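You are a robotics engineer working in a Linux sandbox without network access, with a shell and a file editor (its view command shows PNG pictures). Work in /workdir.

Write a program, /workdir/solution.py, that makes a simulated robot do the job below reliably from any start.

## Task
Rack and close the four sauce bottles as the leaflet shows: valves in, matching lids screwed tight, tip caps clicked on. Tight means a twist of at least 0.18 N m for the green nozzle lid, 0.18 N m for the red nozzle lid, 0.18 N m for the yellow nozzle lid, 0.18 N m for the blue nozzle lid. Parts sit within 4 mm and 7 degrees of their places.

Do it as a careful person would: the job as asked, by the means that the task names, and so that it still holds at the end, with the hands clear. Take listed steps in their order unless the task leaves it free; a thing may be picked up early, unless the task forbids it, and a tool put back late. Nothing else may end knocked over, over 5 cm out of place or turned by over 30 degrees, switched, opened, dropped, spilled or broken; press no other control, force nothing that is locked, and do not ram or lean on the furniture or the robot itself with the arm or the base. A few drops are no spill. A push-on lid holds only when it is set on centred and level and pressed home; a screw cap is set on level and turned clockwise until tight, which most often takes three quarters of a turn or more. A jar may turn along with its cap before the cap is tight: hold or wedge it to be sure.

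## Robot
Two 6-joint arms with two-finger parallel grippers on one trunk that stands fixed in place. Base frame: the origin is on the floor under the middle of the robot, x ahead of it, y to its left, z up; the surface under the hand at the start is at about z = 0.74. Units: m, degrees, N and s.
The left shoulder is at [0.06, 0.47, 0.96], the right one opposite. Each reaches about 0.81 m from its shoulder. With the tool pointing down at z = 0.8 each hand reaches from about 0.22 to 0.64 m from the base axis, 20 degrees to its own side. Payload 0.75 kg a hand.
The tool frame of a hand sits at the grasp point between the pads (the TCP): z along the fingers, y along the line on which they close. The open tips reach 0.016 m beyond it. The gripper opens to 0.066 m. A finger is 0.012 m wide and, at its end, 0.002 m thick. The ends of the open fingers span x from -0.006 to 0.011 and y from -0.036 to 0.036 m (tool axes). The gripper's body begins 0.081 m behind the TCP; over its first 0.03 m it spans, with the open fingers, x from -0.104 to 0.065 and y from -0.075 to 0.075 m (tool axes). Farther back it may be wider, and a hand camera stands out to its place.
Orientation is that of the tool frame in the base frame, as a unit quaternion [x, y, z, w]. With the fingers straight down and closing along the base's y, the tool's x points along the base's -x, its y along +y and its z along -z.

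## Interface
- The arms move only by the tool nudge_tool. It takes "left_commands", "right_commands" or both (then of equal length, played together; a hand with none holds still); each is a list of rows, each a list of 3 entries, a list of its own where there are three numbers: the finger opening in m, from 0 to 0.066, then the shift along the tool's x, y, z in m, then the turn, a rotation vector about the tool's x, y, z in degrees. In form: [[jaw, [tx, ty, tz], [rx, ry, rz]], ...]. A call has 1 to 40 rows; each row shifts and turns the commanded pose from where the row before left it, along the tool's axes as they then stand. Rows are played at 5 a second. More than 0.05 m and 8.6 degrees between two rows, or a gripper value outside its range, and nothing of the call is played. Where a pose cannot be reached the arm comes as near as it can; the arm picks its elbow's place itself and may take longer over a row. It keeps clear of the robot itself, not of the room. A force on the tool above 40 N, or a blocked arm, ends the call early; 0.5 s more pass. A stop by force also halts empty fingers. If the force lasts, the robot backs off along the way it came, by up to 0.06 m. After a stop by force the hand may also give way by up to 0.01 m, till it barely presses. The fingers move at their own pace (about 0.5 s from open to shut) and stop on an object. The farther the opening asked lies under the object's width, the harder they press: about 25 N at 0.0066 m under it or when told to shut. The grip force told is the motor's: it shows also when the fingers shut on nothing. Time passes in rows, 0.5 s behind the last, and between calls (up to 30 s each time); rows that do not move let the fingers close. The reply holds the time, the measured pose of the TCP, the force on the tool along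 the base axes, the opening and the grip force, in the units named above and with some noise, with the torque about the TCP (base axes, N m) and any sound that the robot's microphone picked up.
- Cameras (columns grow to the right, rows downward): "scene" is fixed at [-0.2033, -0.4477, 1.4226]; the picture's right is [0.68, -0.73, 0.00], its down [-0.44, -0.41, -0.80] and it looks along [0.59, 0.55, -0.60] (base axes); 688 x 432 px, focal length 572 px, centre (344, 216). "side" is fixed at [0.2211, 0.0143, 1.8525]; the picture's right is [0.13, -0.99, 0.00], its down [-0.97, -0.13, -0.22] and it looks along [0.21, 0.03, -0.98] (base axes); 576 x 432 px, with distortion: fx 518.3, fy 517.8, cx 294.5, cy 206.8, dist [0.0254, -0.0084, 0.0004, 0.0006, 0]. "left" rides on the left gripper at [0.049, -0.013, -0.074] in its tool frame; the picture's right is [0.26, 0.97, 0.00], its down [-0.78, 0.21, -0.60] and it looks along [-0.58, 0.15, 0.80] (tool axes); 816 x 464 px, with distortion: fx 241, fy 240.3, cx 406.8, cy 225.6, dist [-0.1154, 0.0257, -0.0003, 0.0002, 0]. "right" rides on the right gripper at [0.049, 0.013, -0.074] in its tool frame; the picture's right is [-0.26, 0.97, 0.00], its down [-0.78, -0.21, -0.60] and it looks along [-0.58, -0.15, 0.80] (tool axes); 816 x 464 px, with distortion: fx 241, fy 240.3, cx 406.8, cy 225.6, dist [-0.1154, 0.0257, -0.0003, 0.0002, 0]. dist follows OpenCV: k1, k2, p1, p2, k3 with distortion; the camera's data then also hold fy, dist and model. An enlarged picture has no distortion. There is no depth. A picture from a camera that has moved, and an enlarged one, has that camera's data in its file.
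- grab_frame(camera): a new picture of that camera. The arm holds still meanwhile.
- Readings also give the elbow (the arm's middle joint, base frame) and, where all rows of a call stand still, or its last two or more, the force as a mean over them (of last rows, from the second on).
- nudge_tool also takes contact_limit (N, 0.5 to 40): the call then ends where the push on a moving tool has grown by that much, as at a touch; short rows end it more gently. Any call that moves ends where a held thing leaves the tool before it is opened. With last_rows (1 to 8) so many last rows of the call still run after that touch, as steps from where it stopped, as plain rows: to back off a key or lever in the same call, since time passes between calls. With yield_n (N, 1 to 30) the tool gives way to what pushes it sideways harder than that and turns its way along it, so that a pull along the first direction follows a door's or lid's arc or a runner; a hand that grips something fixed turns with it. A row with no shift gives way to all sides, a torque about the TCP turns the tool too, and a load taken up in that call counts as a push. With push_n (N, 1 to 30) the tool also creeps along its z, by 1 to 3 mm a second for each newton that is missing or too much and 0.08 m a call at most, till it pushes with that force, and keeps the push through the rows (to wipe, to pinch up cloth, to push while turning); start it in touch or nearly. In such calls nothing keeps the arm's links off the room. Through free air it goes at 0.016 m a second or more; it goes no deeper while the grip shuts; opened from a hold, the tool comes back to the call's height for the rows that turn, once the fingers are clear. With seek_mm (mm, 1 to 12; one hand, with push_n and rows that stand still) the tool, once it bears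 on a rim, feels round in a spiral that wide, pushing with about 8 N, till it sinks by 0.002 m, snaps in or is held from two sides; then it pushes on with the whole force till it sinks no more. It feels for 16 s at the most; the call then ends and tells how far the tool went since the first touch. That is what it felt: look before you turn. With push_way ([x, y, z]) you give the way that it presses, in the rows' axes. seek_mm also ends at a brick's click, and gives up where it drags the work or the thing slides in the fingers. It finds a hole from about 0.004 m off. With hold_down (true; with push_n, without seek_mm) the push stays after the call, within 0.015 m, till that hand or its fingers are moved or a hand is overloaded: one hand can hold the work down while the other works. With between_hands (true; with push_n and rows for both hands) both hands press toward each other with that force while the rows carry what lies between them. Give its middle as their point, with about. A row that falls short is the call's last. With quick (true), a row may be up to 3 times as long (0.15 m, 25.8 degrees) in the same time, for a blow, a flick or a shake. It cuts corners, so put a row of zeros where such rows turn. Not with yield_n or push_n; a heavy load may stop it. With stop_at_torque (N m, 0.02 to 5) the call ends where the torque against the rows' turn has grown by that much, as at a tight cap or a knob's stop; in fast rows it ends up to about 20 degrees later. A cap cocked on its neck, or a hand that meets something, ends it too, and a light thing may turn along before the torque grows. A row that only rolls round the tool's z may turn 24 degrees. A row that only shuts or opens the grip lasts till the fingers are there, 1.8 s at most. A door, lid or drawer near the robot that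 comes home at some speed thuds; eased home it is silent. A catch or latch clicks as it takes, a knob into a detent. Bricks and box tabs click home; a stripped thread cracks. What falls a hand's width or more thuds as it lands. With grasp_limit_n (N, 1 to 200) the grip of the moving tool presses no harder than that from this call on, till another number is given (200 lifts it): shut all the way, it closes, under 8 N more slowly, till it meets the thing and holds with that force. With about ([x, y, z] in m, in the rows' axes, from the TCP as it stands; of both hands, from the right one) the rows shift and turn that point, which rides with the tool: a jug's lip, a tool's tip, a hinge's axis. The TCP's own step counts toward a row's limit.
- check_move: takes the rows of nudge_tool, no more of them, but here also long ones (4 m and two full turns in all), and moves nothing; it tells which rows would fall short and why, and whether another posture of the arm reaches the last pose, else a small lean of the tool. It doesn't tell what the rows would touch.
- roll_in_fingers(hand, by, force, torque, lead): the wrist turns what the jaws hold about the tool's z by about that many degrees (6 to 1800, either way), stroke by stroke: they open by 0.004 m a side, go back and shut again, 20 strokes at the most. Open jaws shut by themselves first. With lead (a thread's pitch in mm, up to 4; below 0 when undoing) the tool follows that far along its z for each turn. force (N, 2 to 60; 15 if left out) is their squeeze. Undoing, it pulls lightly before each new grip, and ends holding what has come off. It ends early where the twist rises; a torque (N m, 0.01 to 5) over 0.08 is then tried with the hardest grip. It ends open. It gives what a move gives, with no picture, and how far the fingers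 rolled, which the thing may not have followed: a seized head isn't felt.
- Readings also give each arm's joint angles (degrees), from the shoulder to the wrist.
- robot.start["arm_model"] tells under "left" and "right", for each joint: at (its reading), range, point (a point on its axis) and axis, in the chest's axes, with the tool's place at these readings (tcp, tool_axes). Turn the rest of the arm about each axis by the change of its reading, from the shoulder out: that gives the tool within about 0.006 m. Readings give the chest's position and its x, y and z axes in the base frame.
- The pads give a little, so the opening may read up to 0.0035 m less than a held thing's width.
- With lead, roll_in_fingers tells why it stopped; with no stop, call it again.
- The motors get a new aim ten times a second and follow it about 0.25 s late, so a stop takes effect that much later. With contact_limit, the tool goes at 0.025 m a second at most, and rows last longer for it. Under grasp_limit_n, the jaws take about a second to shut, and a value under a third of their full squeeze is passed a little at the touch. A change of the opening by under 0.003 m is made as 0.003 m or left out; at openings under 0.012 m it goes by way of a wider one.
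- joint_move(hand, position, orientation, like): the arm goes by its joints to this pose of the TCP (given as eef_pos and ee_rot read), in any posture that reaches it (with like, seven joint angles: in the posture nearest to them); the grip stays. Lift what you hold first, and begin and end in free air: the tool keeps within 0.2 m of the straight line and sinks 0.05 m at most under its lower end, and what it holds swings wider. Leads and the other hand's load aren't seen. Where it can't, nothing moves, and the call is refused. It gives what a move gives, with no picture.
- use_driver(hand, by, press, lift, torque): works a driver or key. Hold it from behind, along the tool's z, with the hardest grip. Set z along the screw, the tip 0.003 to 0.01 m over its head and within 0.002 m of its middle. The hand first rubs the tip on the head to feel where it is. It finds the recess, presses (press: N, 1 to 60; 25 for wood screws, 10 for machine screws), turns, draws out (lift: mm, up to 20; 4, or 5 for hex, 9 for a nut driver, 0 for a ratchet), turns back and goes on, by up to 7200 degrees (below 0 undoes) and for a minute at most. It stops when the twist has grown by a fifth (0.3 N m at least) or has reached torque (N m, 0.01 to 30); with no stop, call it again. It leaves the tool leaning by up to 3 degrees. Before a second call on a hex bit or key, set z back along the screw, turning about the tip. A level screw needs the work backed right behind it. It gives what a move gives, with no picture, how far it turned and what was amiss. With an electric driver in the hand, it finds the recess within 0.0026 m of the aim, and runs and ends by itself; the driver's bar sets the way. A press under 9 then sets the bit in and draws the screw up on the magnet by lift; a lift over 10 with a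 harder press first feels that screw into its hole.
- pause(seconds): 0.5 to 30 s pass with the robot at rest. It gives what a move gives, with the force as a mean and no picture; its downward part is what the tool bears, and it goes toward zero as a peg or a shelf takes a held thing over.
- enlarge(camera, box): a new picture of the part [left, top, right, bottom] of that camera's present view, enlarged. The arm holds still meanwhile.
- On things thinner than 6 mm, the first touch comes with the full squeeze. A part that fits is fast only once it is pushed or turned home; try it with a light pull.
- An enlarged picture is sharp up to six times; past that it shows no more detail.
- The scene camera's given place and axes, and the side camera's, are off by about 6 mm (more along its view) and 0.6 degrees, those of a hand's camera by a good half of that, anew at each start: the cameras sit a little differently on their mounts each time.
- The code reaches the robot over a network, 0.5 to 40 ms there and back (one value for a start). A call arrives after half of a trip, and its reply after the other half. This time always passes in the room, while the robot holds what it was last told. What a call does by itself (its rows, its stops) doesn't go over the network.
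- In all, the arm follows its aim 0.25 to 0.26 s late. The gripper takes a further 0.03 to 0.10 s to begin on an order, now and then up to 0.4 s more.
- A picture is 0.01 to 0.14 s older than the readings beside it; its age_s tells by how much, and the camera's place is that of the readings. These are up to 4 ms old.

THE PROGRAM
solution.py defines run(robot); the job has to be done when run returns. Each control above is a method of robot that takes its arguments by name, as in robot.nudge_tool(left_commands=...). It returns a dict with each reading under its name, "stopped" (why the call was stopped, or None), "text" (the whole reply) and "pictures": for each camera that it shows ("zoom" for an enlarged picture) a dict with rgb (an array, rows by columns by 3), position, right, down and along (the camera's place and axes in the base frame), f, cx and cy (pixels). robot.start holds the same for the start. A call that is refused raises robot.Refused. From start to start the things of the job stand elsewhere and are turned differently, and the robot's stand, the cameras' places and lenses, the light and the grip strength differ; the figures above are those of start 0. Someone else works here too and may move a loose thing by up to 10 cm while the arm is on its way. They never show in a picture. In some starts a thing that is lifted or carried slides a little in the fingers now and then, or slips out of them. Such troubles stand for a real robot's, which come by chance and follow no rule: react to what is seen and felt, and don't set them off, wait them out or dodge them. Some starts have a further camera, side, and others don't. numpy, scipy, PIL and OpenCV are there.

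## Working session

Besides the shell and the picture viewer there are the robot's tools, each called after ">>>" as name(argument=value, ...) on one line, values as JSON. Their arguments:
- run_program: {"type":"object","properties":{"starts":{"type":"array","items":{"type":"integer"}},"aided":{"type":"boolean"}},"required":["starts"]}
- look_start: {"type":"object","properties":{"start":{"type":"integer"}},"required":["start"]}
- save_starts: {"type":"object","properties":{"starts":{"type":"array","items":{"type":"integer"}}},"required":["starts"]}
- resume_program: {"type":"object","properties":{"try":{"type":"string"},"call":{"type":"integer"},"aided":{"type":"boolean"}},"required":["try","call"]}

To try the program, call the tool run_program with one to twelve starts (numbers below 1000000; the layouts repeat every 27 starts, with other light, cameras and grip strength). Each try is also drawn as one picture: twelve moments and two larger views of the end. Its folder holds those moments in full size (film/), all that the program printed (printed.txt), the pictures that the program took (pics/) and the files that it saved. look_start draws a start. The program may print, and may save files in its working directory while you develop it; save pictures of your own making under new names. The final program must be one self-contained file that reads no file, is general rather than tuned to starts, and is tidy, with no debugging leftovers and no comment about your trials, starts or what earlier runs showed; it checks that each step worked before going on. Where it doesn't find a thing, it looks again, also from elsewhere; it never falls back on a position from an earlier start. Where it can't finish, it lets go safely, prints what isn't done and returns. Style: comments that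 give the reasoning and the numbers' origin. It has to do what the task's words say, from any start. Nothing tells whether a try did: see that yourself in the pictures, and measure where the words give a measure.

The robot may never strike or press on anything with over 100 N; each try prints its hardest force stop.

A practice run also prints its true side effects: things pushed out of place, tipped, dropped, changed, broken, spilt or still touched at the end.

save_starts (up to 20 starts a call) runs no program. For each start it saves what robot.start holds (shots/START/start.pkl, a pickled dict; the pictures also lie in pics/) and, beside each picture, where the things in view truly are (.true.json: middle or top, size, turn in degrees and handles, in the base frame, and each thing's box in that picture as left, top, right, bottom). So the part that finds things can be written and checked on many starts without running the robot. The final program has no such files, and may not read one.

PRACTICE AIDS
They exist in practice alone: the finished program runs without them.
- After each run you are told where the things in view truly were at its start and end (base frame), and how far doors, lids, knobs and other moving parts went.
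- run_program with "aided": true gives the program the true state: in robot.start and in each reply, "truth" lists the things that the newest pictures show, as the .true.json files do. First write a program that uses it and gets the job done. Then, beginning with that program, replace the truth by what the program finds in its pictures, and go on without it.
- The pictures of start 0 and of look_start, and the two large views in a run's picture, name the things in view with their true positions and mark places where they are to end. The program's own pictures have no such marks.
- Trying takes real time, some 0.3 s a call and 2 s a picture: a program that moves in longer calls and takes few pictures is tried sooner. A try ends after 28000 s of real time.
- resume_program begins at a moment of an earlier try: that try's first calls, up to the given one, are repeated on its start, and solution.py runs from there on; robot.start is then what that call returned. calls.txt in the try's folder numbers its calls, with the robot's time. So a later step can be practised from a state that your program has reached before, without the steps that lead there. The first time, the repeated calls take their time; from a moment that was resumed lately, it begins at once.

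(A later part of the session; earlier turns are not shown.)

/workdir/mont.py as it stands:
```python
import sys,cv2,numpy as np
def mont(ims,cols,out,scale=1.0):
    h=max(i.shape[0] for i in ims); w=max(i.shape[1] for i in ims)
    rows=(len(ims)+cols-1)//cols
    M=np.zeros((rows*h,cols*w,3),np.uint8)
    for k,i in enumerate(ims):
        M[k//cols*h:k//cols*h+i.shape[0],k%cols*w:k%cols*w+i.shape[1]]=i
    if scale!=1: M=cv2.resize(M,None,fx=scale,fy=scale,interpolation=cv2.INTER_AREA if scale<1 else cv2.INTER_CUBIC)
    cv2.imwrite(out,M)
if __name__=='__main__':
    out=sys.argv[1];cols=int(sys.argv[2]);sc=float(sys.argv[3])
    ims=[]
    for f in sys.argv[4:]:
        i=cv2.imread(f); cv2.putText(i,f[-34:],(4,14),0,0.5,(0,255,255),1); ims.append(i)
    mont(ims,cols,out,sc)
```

```bash
cd /workdir && cut -c1-260 runs/030_start1/dev.txt | sed "s/'//g; s/, / /g"; cd runs/030_start1/fit && python3 /workdir/mont.py /workdir/v/m.jpg 3 0.55 $(ls *.jpg | tail -9)
```

```text
[445] resumed /workdir/runs/029_start1/job_cone_445.pkl
[448] checkpoint lid
[448] choose right blue cap tilt 20 80 40 0.015 0.0198
[450] look right blue cap 0.6 230 [0.9 -1.8 0.9 1.5 -0.5 -0.0]
[456] miss [-0.4839 0.4707 -0.7949]
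[457] look right blue cap 0.49 197 [-0.2 -0.3 -0.7 0.8 -0.4 -0.0]
[457] open right tool [271.2 -10.1 763.7] F [3.6 6.6 -6.4] M [0.09 -0.02 -0.05] w 33.7 sq 0.0 lead [-0.11 -2.44 0.64 0.35 -0.19 -0.59]
[458] shut right tool [271.9 -10.4 764.1] F [3.99 7.29 -1.72] M [0.01 0.04 -0.05] w 14.8 sq 33.1 lead [-0.1 -2.38 0.62 0.79 -0.15 -1.0]
[459] look right blue cap 0.61 204 [0.2 0.1 1.1 4.1 -1.4 0.0]
[459] lean 4.2792 pad in part [0.3 1.1 10.9] w 0.0148
[460] lifted right tool [272.2 -9.7 797.6] F [-0.5 -0.4 -6.7] M [0.23 -0.12 -0.03] w 14.8 sq 33.3 lead [-0.06 -2.57 0.09 0.18 -0.28 -0.71]
[461] look right blue cap 0.71 235 [0.1 0.2 -0.2 -0.1 -0.2 -0.0]
[461] lean 3.8179 pad in part [0.2 0.9 11.1] w 0.0148
[463] look right blue cap 0.65 217 [0.1 0.1 -0.2 -0.4 -0.1 0.0]
[463] lean 0.4216 pad in part [0.1 0.7 11.2] w 0.0148
[464] look right blue lid 0.59 527 [2.0 0.8 0.0 -0.0 0.2 0.0]
[464] target lean 0.1685
[470] z 19 [-1.5 0.3 17.9] [-0.8 -1.7 -1.7] [-0.08 0.13 -0.02] 0.0148 []
[471] look right blue cap 0.64 213 [-0.1 -0.1 0.1 -0.1 0.3 0.0]
[471] lean 0.637 pad in part [0.1 0.8 11.2] w 0.0148
[472] look right blue lid 0.59 531 [2.2 0.8 0.3 -0.1 0.1 -0.0]
[473] z 15 [0.5 -0.0 14.3] [4.7 4.7 1.9] [-0.1 0.17 0.0] 0.0148 []
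[473] [(blue n [0.465 -0.072 0.897])]
[474] z 12 [-0.4 0.4 10.3] [-1.4 -2.3 2.7] [0.01 0.06 -0.01] 0.0148 []
[474] [(blue n [0.464 -0.072 0.897])]
[475] z 9 [-0.6 0.4 9.1] [5.7 5.7 3.3] [-0.11 0.18 -0.01] 0.0148 []
[475] [(blue n [0.464 -0.072 0.897])]
[476] z 6 [0.9 1.2 8.0] [8.7 8.3 5.3] [-0.11 0.16 -0.03] 0.0148 []
[476] [(blue n [0.465 -0.071 0.898])]
[477] z 3 [1.3 1.4 7.8] [3.9 4.1 10.0] [-0.13 0.15 -0.01] 0.0148 []
[477] [(blue n [0.465 -0.071 0.898])]
[478] look right blue cap 0.61 185 [-0.1 -0.1 0.2 0.9 -0.0 0.0]
[478] lean 1.6037 pad in part [0.2 1.1 10.9] w 0.0148
[479] 4 [-0.8 -0.5 8.1] [-5.6 -5.2 1.7] 0.0148 [] [(blue n [0.464 -0.072 0.897])]
[480] 7 [-0.4 -0.1 7.9] [-1.5 -1.4 5.5] 0.0148 [] [(blue n [0.465 -0.072 0.897])]
[481] 10 [-0.0 0.1 7.4] [-0.4 -0.1 9.7] 0.0148 [] [(blue n [0.465 -0.072 0.897])]
[482] 13 [0.1 -0.1 6.6] [-0.7 -2.0 10.6] 0.0148 [heard: snap] [(blue n [0.464 -0.072 0.897])]
[483] 16 [0.2 -0.2 6.6] [5.7 4.0 17.6] 0.0148 [] [(blue n [0.464 -0.072 0.897])]
[484] 19 [0.1 -0.3 6.6] [1.1 -0.7 18.5] 0.0148 [] [(blue n [0.464 -0.072 0.897])]
[485] 22 [0.2 -0.3 6.6] [4.2 3.0 23.2] 0.0148 [] [(blue n [0.464 -0.072 0.897])]
[486] 25 [-0.5 -1.3 6.2] [-1.5 -1.3 23.3] 0.015 [] [(blue n [0.464 -0.072 0.897])]
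[487] look right blue cap 0.48 157 [0.4 1.0 -0.5 -0.6 -0.5 0.0]
[487] lean 0.9007 pad in part [-0.1 -0.0 11.4] w 0.015
[491] look right blue cap 0.47 180 [-0.4 0.3 -0.3 -0.9 2.5 0.0]
[491] set blue cap [468.3 -67.8 913.4] 2.6392
[491] off [2.0219 0.7994 42.4169]
[492] look right blue lid 0.54 451 [2.0 0.7 0.5 -0.1 0.1 -0.0]
```

```bash
cd /workdir; wc -l src/*.py exp/*.py; cat build.sh
```

```text
    73 src/a_geom.py
   244 src/b_shapes.py
   225 src/c_vision.py
   254 src/d_arm.py
   159 src/e_plan.py
   230 src/f_scene.py
   120 src/g_job.py
    43 src/h_work.py
    52 exp/base.py
    82 exp/devwrap.py
    23 exp/e1.py
    10 exp/e10.py
    58 exp/e11.py
    20 exp/e12.py
    19 exp/e13.py
    36 exp/e14.py
    21 exp/e15.py
    17 exp/e16.py
    18 exp/e17.py
    35 exp/e18.py
    16 exp/e19.py
    27 exp/e2.py
    20 exp/e20.py
    26 exp/e3.py
    18 exp/e4.py
    25 exp/e5.py
    23 exp/e6.py
    23 exp/e7.py
    42 exp/e8.py
    49 exp/x_ops.py
  2008 total
#!/bin/bash
cd /workdir; cat src/*.py > lib.py; cat src/*.py "$@" > solution.py
```

```bash
cd /workdir; cat src/a_geom.py src/b_shapes.py src/c_vision.py
```

```text
import copy
import functools
import itertools

import cv2
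import numpy as np
from scipy.sparse import csr_matrix
from scipy.sparse.csgraph import dijkstra
from scipy.spatial import ConvexHull, KDTree
from scipy.spatial.distance import cdist
from scipy.spatial.transform import Rotation

MM = 0.001
UP = np.array([0.0, 0.0, 1.0])
TABLE = 0.74


# ---------------------------------------------------------------- rigid poses

def turn(vector):
    """Rotation matrix of a rotation vector in radians."""
    return cv2.Rodrigues(np.asarray(vector, float))[0]


def turn_vector(matrix):
    return Rotation.from_matrix(matrix).as_rotvec()


def pose(place=(0, 0, 0), axes=None):
    out = np.eye(4)
    out[:3, 3] = place
    if axes is not None:
        out[:3, :3] = axes
    return out


def level(x, y, z=TABLE, yaw=0.0):
    """Pose of an upright thing; yaw in radians."""
    return pose((x, y, z), turn((0, 0, yaw)))


def inv(frame):
    return pose(-frame[:3, :3].T @ frame[:3, 3], frame[:3, :3].T)


def carry(frame, points):
    return np.asarray(points, float) @ frame[:3, :3].T + frame[:3, 3]


def twist(delta):
    """Pose of a shift (first three numbers) and a rotation vector (last three)."""
    return pose(delta[:3], turn(delta[3:]))


def untwist(frame):
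    return np.r_[frame[:3, 3], turn_vector(frame[:3, :3])]


def unit(vector):
    return vector / (np.linalg.norm(vector, axis=-1, keepdims=True) + 1e-12)


def lean(frame):
    """Degrees between a frame's z and the vertical."""
    return np.degrees(np.arccos(np.clip(frame[2, 2], -1, 1)))


def tool_axes(heading, tilt):
    """Tool axes with level jaws, tilted from straight down toward the heading (degrees)."""
    a, t = np.radians([heading, tilt])
    z = np.array([np.sin(t) * np.cos(a), np.sin(t) * np.sin(a), -np.cos(t)])
    y = np.array([-np.sin(a), np.cos(a), 0.0])
    return np.column_stack([np.cross(y, z), y, z])


# --------------------------------------------------------------------- shapes
# Every shape gives, in its own frame: edges(eye), the points and tangents of its edges as
# seen from eye; hides(eye, points), which points it covers; distance(points), how far
# they are from it; and corners, which enclose it.

def line_edges(a, b, step):
    a, b = np.asarray(a, float), np.asarray(b, float)
    count = max(2, int(np.linalg.norm(b - a) / step))
    share = (np.arange(count)[:, None] + 0.5) / count
    return a + share * (b - a), np.tile(unit(b - a), (count, 1))


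def ring_edges(centre, radius, step):
    angle = np.linspace(0, 2 * np.pi, max(12, int(2 * np.pi * radius / step)), endpoint=False)
    c, s = np.cos(angle), np.sin(angle)
    return np.add(centre, radius * np.c_[c, s, 0 * c]), np.c_[-s, c, 0 * c]


def loop_edges(corners, step):
    return [line_edges(a, b, step) for a, b in zip(corners, np.roll(corners, -1, axis=0))]


def join(edges):
    return np.vstack([e[0] for e in edges]), np.vstack([e[1] for e in edges])


class Round:
    """A body of revolution. profile: (radius, height) from the foot up;
    rings: the circles that show as edges; bore: one inside its mouth; all in mm."""

    def __init__(self, profile, rings, bore=None):
        self.bore = None if bore is None else np.array(bore) * MM
        self.profile = np.array(profile, float) * MM
        self.rings = np.array(rings, float) * MM
        self.radius = self.profile[:, 0].max()
        self.height = self.profile[-1, 1]
        self.corners = np.array([(r * np.cos(a), r * np.sin(a), z) for r, z in self.profile
                                 for a in np.arange(8) * np.pi / 4])

    def distance(self, points):
        flat = np.stack([np.hypot(points[:, 0], points[:, 1]), points[:, 2]], 1)
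        starts, spans = self.profile[:-1], np.diff(self.profile, axis=0)
        offsets = flat[:, None] - starts
        share = np.clip((offsets * spans).sum(2) / (spans ** 2).sum(1), 0, 1)
        wall = np.linalg.norm(offsets - share[..., None] * spans, axis=2).min(1)
        inside = flat[:, 0] < np.interp(flat[:, 1], self.profile[:, 1], self.profile[:, 0])
        return np.where(inside, np.maximum(np.maximum(flat[:, 1] - self.height, -flat[:, 1]), -wall), wall)

    def edges(self, eye, step):
        found = [ring_edges((0, 0, z), r, step) for r, z in self.rings]
        far, bearing = np.hypot(eye[0], eye[1]), np.arctan2(eye[1], eye[0])
        for (r0, z0), (r1, z1) in zip(self.profile, self.profile[1:]):
            if z1 - z0 < 1.5 * MM:
                continue
            # The outline of a cone lies where its normal is square to the line of sight.
            cosine = (r0 + (r1 - r0) / (z1 - z0) * (eye[2] - z0)) / max(far, 1e-9)
            if abs(cosine) < 1:
                for angle in (bearing - np.arccos(cosine), bearing + np.arccos(cosine)):
                    c, s = np.cos(angle), np.sin(angle)
                    found.append(line_edges((r0 * c, r0 * s, z0), (r1 * c, r1 * s, z1), step))
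        points, tangents = join(found)
        seen = ~self.hides(eye, points, -0.08 * MM)
        found = [(points[seen], tangents[seen])]
        if self.bore is not None and eye[2] > self.height:
            points, tangents = ring_edges((0, 0, self.bore[1]), self.bore[0], step)
            mouth = points + (eye - points) * (self.height - self.bore[1]) / (eye[2] - self.bore[1])
            seen = np.hypot(mouth[:, 0], mouth[:, 1]) < self.bore[0] + 1 * MM
            found.append((points[seen], tangents[seen]))
        return join(found)

    def hides(self, eye, points, margin):
        ray = eye - points
        rise = np.where(np.abs(ray[:, 2]) < 1e-9, 1e-9, ray[:, 2])
        hidden = np.zeros(len(points), bool)
        for (r0, z0), (r1, z1) in zip(self.profile, self.profile[1:]):
            if z1 - z0 < 0.2 * MM:
                continue
            ends = (np.array([[z0 - margin], [z1 + margin]]) - points[:, 2]) / rise
            first, last = np.maximum(ends.min(0), 0), np.minimum(ends.max(0), 1)
            slope = (r1 - r0) / (z1 - z0)
            radius, growth = r0 + margin + slope * (points[:, 2] - z0), slope * rise
            # Squared distance from the axis less squared radius is a parabola along the ray.
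            a = (ray[:, :2] ** 2).sum(1) - growth ** 2
            b = (points[:, :2] * ray[:, :2]).sum(1) - radius * growth
            c = (points[:, :2] ** 2).sum(1) - radius ** 2
            for t in (first, last, np.clip(-b / np.where(a > 1e-12, a, 1e-12), first, last)):
                hidden |= (first < last) & (a * t * t + 2 * b * t + c < 0)
        return hidden


class Slab:
    """A flat part: an outline (counter-clockwise), round holes (x, y, radius)
    and printed rectangles (x0, x1, y0, y1) on its top, all in mm."""

    def __init__(self, outline, height, holes=(), prints=(), walls=True):
        self.outline = np.array(outline, float) * MM
        self.height = height * MM
        self.holes = np.array(holes, float).reshape(-1, 3) * MM
        self.prints = np.array(prints, float).reshape(-1, 4) * MM
        self.walls = walls
        self.corners = np.array([(x, y, z) for x, y in self.outline for z in (0, self.height)])
        # Each outline here is a union of rectangles that straddle the line y = 0.
        spans = [(half, self.outline[np.abs(self.outline[:, 1]) >= half, 0])
                 for half in np.unique(np.abs(self.outline[:, 1]))]
        self.boxes = [(np.array([xs.min(), -half, 0]), np.array([xs.max(), half, self.height])) for half, xs in spans]

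    def distance(self, points):
        beyond = [np.maximum(low - points, points - high) for low, high in self.boxes]
        return np.min([np.linalg.norm(np.maximum(b, 0), axis=1) + np.minimum(b.max(1), 0) for b in beyond], axis=0)

    def edges(self, eye, step):
        found = []
        for z in (self.height, 0.0) if self.walls else (self.height,):
            found += loop_edges(np.c_[self.outline, np.full(len(self.outline), z)], step)
            found += [ring_edges((x, y, z), r, step) for x, y, r in self.holes]
        for x0, x1, y0, y1 in self.prints:
            corners = np.c_[[x0, x1, x1, x0], [y0, y0, y1, y1], np.full(4, self.height)]
            found += loop_edges(corners, step)
        points, tangents = join(found)
        seen = ~self.hides(eye, points, -0.1 * MM)
        return points[seen], tangents[seen]

    def covers(self, xy, margin):
        inside = np.zeros(len(xy), bool)
        for low, high in self.boxes:
            inside |= ((xy > low[:2] - margin) & (xy < high[:2] + margin)).all(1)
        for x, y, r in self.holes:
            inside &= np.hypot(xy[:, 0] - x, xy[:, 1] - y) > r - margin
        return inside

    def hides(self, eye, points, margin):
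        ray = eye - points
        rise = np.where(np.abs(ray[:, 2]) < 1e-9, 1e-9, ray[:, 2])
        hidden = np.zeros(len(points), bool)
        for z in np.array([0.02, 0.25, 0.5, 0.75, 0.98]) * self.height:
            t = (z - points[:, 2]) / rise
            hidden |= (t > 0) & (t < 1) & self.covers(points[:, :2] + t[:, None] * ray[:, :2], margin)
        return hidden


class Block:
    """A convex body given by its corners, with the lines (two ends each) that show as edges; in mm."""

    def __init__(self, corners, lines=()):
        self.corners = np.array(corners, float) * MM
        self.planes = np.unique(ConvexHull(self.corners).equations.round(7), axis=0)
        self.lines = np.array(lines, float) * MM

    def distance(self, points):
        return (points @ self.planes[:, :3].T + self.planes[:, 3]).max(1)

    def edges(self, eye, step):
        return join([line_edges(a, b, step) for a, b in self.lines])

    def hides(self, eye, points, margin):
        depth = points @ self.planes[:, :3].T + self.planes[:, 3] - margin
        rate = (eye - points) @ self.planes[:, :3].T
        t = -depth / np.where(np.abs(rate) < 1e-12, 1e-12, rate)
        enter = np.where(rate < 0, t, 0).max(1)
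        leave = np.where(rate >= 0, t, 1).min(1)
        return np.maximum(enter, 0) < np.minimum(leave, 1)


# The parts' sizes in mm, measured in enlarged pictures from several sides.
BOTTLE = Round([(27.5, 0), (27.5, 106.1), (21, 117.4), (21, 133.3), (20.1, 134)],
               [(27.5, 0), (27.5, 91.9), (27.5, 106.1), (21, 117.4), (21, 133.3), (18.5, 134)], bore=(17, 132.5))
VALVE = Round([(16, 0), (16.5, 8.9), (20.6, 8.9), (20.6, 10.9), (7, 10.9), (7, 20.9), (6, 21.9)],
              [(16, 0), (20.6, 8.9), (20.6, 10.9), (7, 10.9), (7, 20.9), (6, 21.9)])
LID = Round([(25.3, 0), (25.3, 16.8), (24.6, 17.8), (13.45, 17.8), (11.1, 27.4), (4, 41.9), (4, 51), (2.6, 52.9)],
            [(25.3, 0), (25.3, 16.8), (24.6, 17.8), (13.45, 17.8), (4, 41.9), (2.6, 52.9)])
CAP = Round([(7.95, 0), (7.95, 10.1), (7.1, 18.3), (6.3, 19)], [(7.95, 0), (7.1, 18.3)])
POST = Round([(7.9, 0), (7.9, 42.5), (4.45, 42.5), (4.45, 57.2), (2.5, 61)], [(7.9, 0), (7.9, 42.5)])

# The rack's frame: on the table midway between the posts, y along them, x away from the robot.
SLOTS = np.array([108, 36, -36, -108]) * MM
POSTS = np.array([162, -162]) * MM
BASE = Slab([(-61.6, -177.5), (41.3, -177.5), (41.3, 177.5), (-61.6, 177.5)], 9,
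            prints=[(-59.3, -40.7, y - 33, y + 33) for y in SLOTS / MM], walls=False)
PLATE = Slab([(-35.9, -144), (-14.9, -144), (-14.9, -178), (14.9, -178), (14.9, -144), (35.9, -144),
              (35.9, 144), (14.9, 144), (14.9, 178), (-14.9, 178), (-14.9, 144), (-35.9, 144)], 10,
             holes=[(0, y, 28.45) for y in SLOTS / MM] + [(0, y, 5.2) for y in POSTS / MM])

# The leaflet: an A3 card that leans back by 30 degrees on a prop, from the middle of its foot.
CARD = [(0, 210, 0), (0, -210, 0), (148.5, -210, 257), (148.5, 210, 257)]
LEAFLET = Block(CARD + [(180, 210, 0), (180, -210, 0)], [(CARD[k - 1], CARD[k]) for k in range(4)])


def finger(side, sections):
    """A piece of a shut finger from its sections (z, least x, most x, least y, most y) in the tool's frame."""
    return side, Block([(x, side * y, z) for z, x0, x1, y0, y1 in sections for x in (x0, x1) for y in (y0, y1)])


# What the fingers hide from the hand's camera: a blade and a thick root each.
FINGERS = [finger(side, sections) for side in (1, -1) for sections in (
    [(16, -1.3, 8.7, 0, 2.3), (-40, -23, 19, 6, 25)], [(-36, -24, 21, 5, 29), (-50, -30, 27, 6, 31), (-80, -30, 27, 6, 31)])]

# The fingers' outline against the table, wide open: the tip's edge, the far inner and the near outer edge.
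FINGER_LINES = [[(x, side * (33 + y), z) for x, y, z in ends] for side in (1, -1) for ends in (
    [(-0.94, 0, 16), (8.65, 0, 16)], [(-0.94, 0, 16), (-10.15, 2.57, -10)], [(8.65, 2.59, 16), (13.99, 13.92, -10)])]


class Wires:
    """Lines (two ends each, in mm) that hide nothing."""

    def __init__(self, lines):
        self.lines = np.array(lines, float) * MM
        self.corners = self.lines.reshape(-1, 3)

    edges = Block.edges


BODIES = {kind: [(shape, pose())] for kind, shape in dict(
    bottle=BOTTLE, valve=VALVE, lid=LID, cap=CAP, plate=PLATE, leaflet=LEAFLET, fingers=Wires(FINGER_LINES)).items()}
BODIES["rack"] = [(BASE, pose())] + [(POST, pose((0, y, BASE.height))) for y in POSTS]


class Thing:
    """A rigid thing and the pose at which it is believed to be."""

    def __init__(self, kind, frame, colour=None):
        self.kind, self.frame, self.colour = kind, frame, colour
        self.bodies = BODIES[kind]
        self.shape = self.bodies[0][0]
        self.round = isinstance(self.shape, Round)

    @property
    def name(self):
        return self.kind if self.colour in (None, "orange") else f"{self.colour} {self.kind}"

    @property
    def place(self):
        return self.frame[:3, 3]

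    def placed(self):
        return [(shape, self.frame @ at) for shape, at in self.bodies]

    def corners(self):
        return np.vstack([carry(at, shape.corners) for shape, at in self.placed()])


def bodies_of(things, but=()):
    return [body for thing in things if thing not in but for body in thing.placed()]


# --------------------------------------------------------------------- vision

COLOURS = ("green", "red", "yellow", "blue")
# Middle and half width of each colour's hue in degrees, after grey balance.
HUES = {"green": (130, 35), "red": (357, 13), "yellow": (45, 10), "blue": (226, 18), "orange": (23, 10)}


class View:
    """A picture, its lens, and where its camera is believed to be (eye)."""

    def __init__(self, picture, eye=None, gains=None):
        self.rgb = np.asarray(picture["rgb"])[:, :, :3].astype(np.float32)
        self.size = np.array(self.rgb.shape[1::-1])
        self.focal = np.array([picture["f"], picture.get("fy", picture["f"])], float)
        # The given centre counts from the picture's corner, arrays from the first pixel's middle.
        self.centre = np.array([picture["cx"], picture["cy"]], float) - 0.5
        self.dist = np.array(picture["dist"], float) if picture.get("dist") is not None else np.zeros(5)
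        self.told = pose(picture["position"], Rotation.from_matrix(np.column_stack(
            [picture["right"], picture["down"], picture["along"]])).as_matrix())
        self.eye = self.told if eye is None else eye
        self.gains = np.ones(3, np.float32) if gains is None else gains
        self.smooth = cv2.GaussianBlur(self.rgb, (0, 0), 0.8)
        self.blockers = []

    def pixels(self, local):
        """Pixels of points in the camera's frame; far outside the picture for those behind it."""
        xy = local[:, :2] / np.maximum(local[:, 2:], 1e-3)
        r2 = (xy ** 2).sum(1, keepdims=True)
        k1, k2, p1, p2, k3 = self.dist
        x, y, r = xy[:, :1], xy[:, 1:], np.minimum(r2, 6.0)
        bent = xy * (1 + r * (k1 + r * (k2 + r * k3))) + (r2 < 6) * np.hstack(
            [2 * p1 * x * y + p2 * (r + 2 * x * x), p1 * (r + 2 * y * y) + 2 * p2 * x * y])
        return np.where(local[:, 2:] > 1e-3, bent * self.focal + self.centre, -1e5)

    def project(self, points):
        return self.pixels(carry(inv(self.eye), np.atleast_2d(points)))

    def rays(self, uv):
        """Unit lines of sight through pixels, in the camera's frame."""
        lens = np.array([[self.focal[0], 0, self.centre[0]], [0, self.focal[1], self.centre[1]], [0, 0, 1]])
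        xy = cv2.undistortPointsIter(np.array(uv, float).reshape(-1, 1, 2), lens, self.dist, None, None,
                                     (cv2.TERM_CRITERIA_COUNT, 30, 0))[:, 0]
        return unit(np.c_[xy, np.ones(len(xy))])

    def at_height(self, uv, z):
        rays = self.rays(uv) @ self.eye[:3, :3].T
        return self.eye[:3, 3] + rays * (z - self.eye[2, 3]) / np.minimum(rays[:, 2:], -1e-3)

    def inside(self, uv, border=3):
        return ((uv > border) & (uv < self.size - 1 - border)).all(1)

    def sample(self, image, uv):
        grid = uv.astype(np.float32).reshape(len(uv), -1, 2)
        return cv2.remap(image, grid[..., 0], grid[..., 1], cv2.INTER_LINEAR, borderMode=cv2.BORDER_REPLICATE)

    def balance(self, points):
        """Set the gains that make the bare table, seen at most of these points, grey."""
        uv = self.project(points)
        uv = uv[self.inside(uv)]
        if len(uv) > 30:
            seen = self.sample(self.smooth, uv)[:, 0]
            bright = seen[seen.sum(1) >= np.percentile(seen.sum(1), 45)] + 1
            tint = np.median(bright / bright.mean(1, keepdims=True), axis=0)
            self.gains = (1 / tint).astype(np.float32)

    def hsv(self):
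        return cv2.cvtColor(self.smooth * self.gains / 255, cv2.COLOR_RGB2HSV)

    def mask(self, colour):
        """1 where the picture has that colour, else 0."""
        middle, width = HUES[colour]
        hue, saturation, value = cv2.split(self.hsv)
        return ((np.abs((hue - middle + 180) % 360 - 180) < width) & (saturation > 0.33)
                & (saturation * value > 0.05)).astype(np.float32)


def in_sight(view, points, blockers, margin):
    """Which points lie in the picture, behind none of the blockers ((shape, pose), grown by margin)."""
    eye = view.eye[:3, 3]
    seen = view.inside(view.project(points))
    rays = unit(points - eye)
    for shape, at in blockers:
        middle = (shape.corners.min(0) + shape.corners.max(0)) / 2
        radius = np.linalg.norm(shape.corners - middle, axis=1).max() + abs(margin)
        near = seen & (np.linalg.norm(np.cross(rays, carry(at, middle) - eye), axis=1) < radius)
        if near.any():
            back = inv(at)
            seen[near] = ~shape.hides(carry(back, eye), carry(back, points[near]), margin)
    return seen


def visible_edges(view, frame, bodies, blockers, spacing):
    """Edge points and tangents of bodies ((shape, pose) in frame) that the view can show."""
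    placed = [(shape, frame @ at) for shape, at in bodies]
    found = []
    for index, (shape, at) in enumerate(placed):
        local = carry(inv(at), view.eye[:3, 3])
        distance = max(0.05, np.linalg.norm(local - shape.corners.mean(0)))
        step = spacing * min(distance, 0.25 * distance + 0.75 * abs(local[2]) + 0.03) / view.focal[0]
        points, tangents = shape.edges(local, max(step, 0.25 * MM))
        points, tangents = carry(at, points), tangents @ at[:3, :3].T
        keep = in_sight(view, points, placed[:index] + placed[index + 1:], -0.3 * MM)
        keep[keep] = in_sight(view, points[keep], list(blockers) + view.blockers, 0.8 * MM)
        found.append((points[keep], tangents[keep]))
    points, tangents = join(found)
    return carry(inv(frame), points), tangents @ frame[:3, :3]


def edge_normals(view, frame, points, tangents):
    uv = view.project(carry(frame, points))
    along = unit(view.project(carry(frame, points + 1e-4 * tangents)) - uv)
    return uv, along, along[:, ::-1] * [1, -1]


def edge_candidates(view, uv, along, across, reach):
    """Offsets and strengths of the colour edges within reach pixels across each point."""
    offsets = np.arange(-reach - 2, reach + 3.0)
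    line = uv[:, None] + offsets[None, :, None] * across[:, None]
    colour = sum(view.sample(view.smooth, line + k * along[:, None]) for k in (-1.5, 0, 1.5)) / 3
    # The square root evens out the contrast of bright and of dim pictures.
    slope = np.linalg.norm(colour[:, 2:] - colour[:, :-2], axis=2) / np.sqrt(colour.mean(2)[:, 1:-1] + 30)
    left, middle, right = slope[:, :-2], slope[:, 1:-1], slope[:, 2:]
    peak = (middle >= left) & (middle > right)
    where = offsets[2:-2] + 0.5 * (left - right) / np.minimum(left - 2 * middle + right, -1e-6) * peak
    noise = max(0.12, 1.5 * np.median(slope))
    return where, peak * np.clip((middle - noise) / (middle + 3 * noise), 0, 1)


class Fit:
    """A fitted pose, the share of the edge points that were met, and their number. The picture
    alone would pull it further by the step that solves: information @ step = pull."""

    def __init__(self, frame, share=0.0, count=0, information=None, pull=None):
        self.frame, self.share, self.count, self.information, self.pull = frame, share, count, information, pull


def refine(view, frame, bodies, spread, blockers=(), reach=6, prior=None):
    """Fit the pose of a rigid group of bodies to the picture's edges. spread: how far it
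    may lie from the prior pose, along and about its own axes (m, radians)."""
    prior = frame if prior is None else prior
    stiffness = np.diag(1 / np.square(spread))
    fit = Fit(frame)
    for width in (reach / 2, max(reach / 4, 1), 1.0):
        points, tangents = visible_edges(view, frame, bodies, blockers, 3)
        if len(points) < 12:
            return Fit(frame)
        keep = np.linspace(0, len(points) - 1, min(len(points), 900)).astype(int)
        points, tangents = points[keep], tangents[keep]
        uv, along, across = edge_normals(view, frame, points, tangents)
        where, strength = edge_candidates(view, uv, along, across, int(2 * width + 2))

        def shift(at):
            return ((view.project(carry(at, points)) - uv) * across).sum(1)

        slopes = np.column_stack([shift(frame @ twist(1e-5 * axis)) / 1e-5 for axis in np.eye(6)])
        for sigma in np.linspace(width, max(0.6, width / 2), 6):
            # Each point is drawn to its candidates by their strength and nearness, or to none.
            gaps = where - shift(frame)[:, None]
            pull = strength * np.exp(-0.5 * (gaps / sigma) ** 2)
            total = pull.sum(1) + 1e-9
            # Neighbouring points share their errors, so about 60 count as independent.
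            weight = total / (total + 0.1) / sigma ** 2 * min(1, 60 / len(points)) * 4
            normal = slopes.T @ (weight[:, None] * slopes) + stiffness
            force = slopes.T @ (weight * (pull * gaps).sum(1) / total) - stiffness @ untwist(inv(prior) @ frame)
            frame = frame @ twist(np.linalg.solve(normal, force))
        met = ((np.abs(where - shift(frame)[:, None]) < 1.3) & (strength > 0.1)).any(1)
        fit = Fit(frame, met.mean(), int(met.sum()), normal - stiffness, stiffness @ untwist(inv(prior) @ frame))
    return fit


def search(view, frame, bodies, blockers, reach, depth=0.0, colour=None):
    """The pose, shifted by up to reach across the line of sight and depth along it,
    at which the bodies' edges best meet edges of the same direction (and colour)."""
    points, tangents = visible_edges(view, frame, bodies, blockers, 6)
    if len(points) < 10:
        return frame
    keep = np.linspace(0, len(points) - 1, min(len(points), 160)).astype(int)
    across = edge_normals(view, frame, points[keep], tangents[keep])[2]
    points = carry(frame, points[keep])
    sight = points.mean(0) - view.eye[:3, 3]
    distance = np.linalg.norm(sight)
    grain = max(1.0, reach * view.focal[0] / distance / 14)
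    side = unit(np.cross(sight, view.eye[:3, 1]))
    step = grain * distance / view.focal[0]
    deeper = 2 * step * distance / np.ptp(points, axis=0).max()
    grid = np.arange(-int(reach / step), int(reach / step) + 1) * step
    depths = np.arange(-int(depth / deeper + 0.5), int(depth / deeper + 0.5) + 1) * deeper
    moves = np.array(list(itertools.product(grid, grid, depths))) @ [side, np.cross(unit(sight), side), unit(sight)]
    uv = view.project((points[None] + moves[:, None]).reshape(-1, 3))
    uv = (uv.reshape(len(moves), -1, 2) + 0.5) / grain - 0.5

    def shrunk(image):
        return cv2.resize(image, None, fx=1 / grain, fy=1 / grain, interpolation=cv2.INTER_AREA)

    xx, xy, yy = (view.sample(t, uv) for t in edge_tensor(shrunk(view.smooth)))
    u, v = across.T
    energy = np.maximum(xx * u * u + 2 * xy * u * v + yy * v * v, 0)
    clear = np.maximum(np.sqrt(energy) - np.sqrt(np.maximum(xx + yy - energy, 0)), 0)
    clear = clear / (clear + 0.6)
    if colour:
        clear *= 0.3 + 0.7 * view.sample(cv2.dilate(shrunk(view.mask(colour)), np.ones((3, 3))), uv)
    score = np.where(((uv > 0) & (uv < view.size / grain - 1)).all(2), clear, 0.15).mean(1)
    score -= 0.03 * (np.linalg.norm(moves, axis=1) / max(reach, depth)) ** 2
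    return pose(moves[score.argmax()]) @ frame


def edge_tensor(image):
    """Products of the colour slopes along the columns and rows, summed over the colours."""
    image = cv2.sqrt(image + 30)
    gx, gy = cv2.Sobel(image, -1, 1, 0, scale=0.25), cv2.Sobel(image, -1, 0, 1, scale=0.25)
    return [cv2.transform(product, np.ones((1, 3))) for product in (gx * gx, gx * gy, gy * gy)]


def blobs(view, colour, least=4):
    """Middle (pixels) and area of each patch of that colour; lettering on labels is closed over."""
    mask = cv2.morphologyEx(view.mask(colour).astype(np.uint8), cv2.MORPH_CLOSE, np.ones((3, 3)))
    found = []
    for contour in cv2.findContours(mask, cv2.RETR_EXTERNAL, cv2.CHAIN_APPROX_NONE)[0]:
        moments = cv2.moments(cv2.convexHull(contour))
        if moments["m00"] >= least:
            found.append((moments["m10"] / moments["m00"], moments["m01"] / moments["m00"], moments["m00"]))
    return np.array(found).reshape(-1, 3)
```

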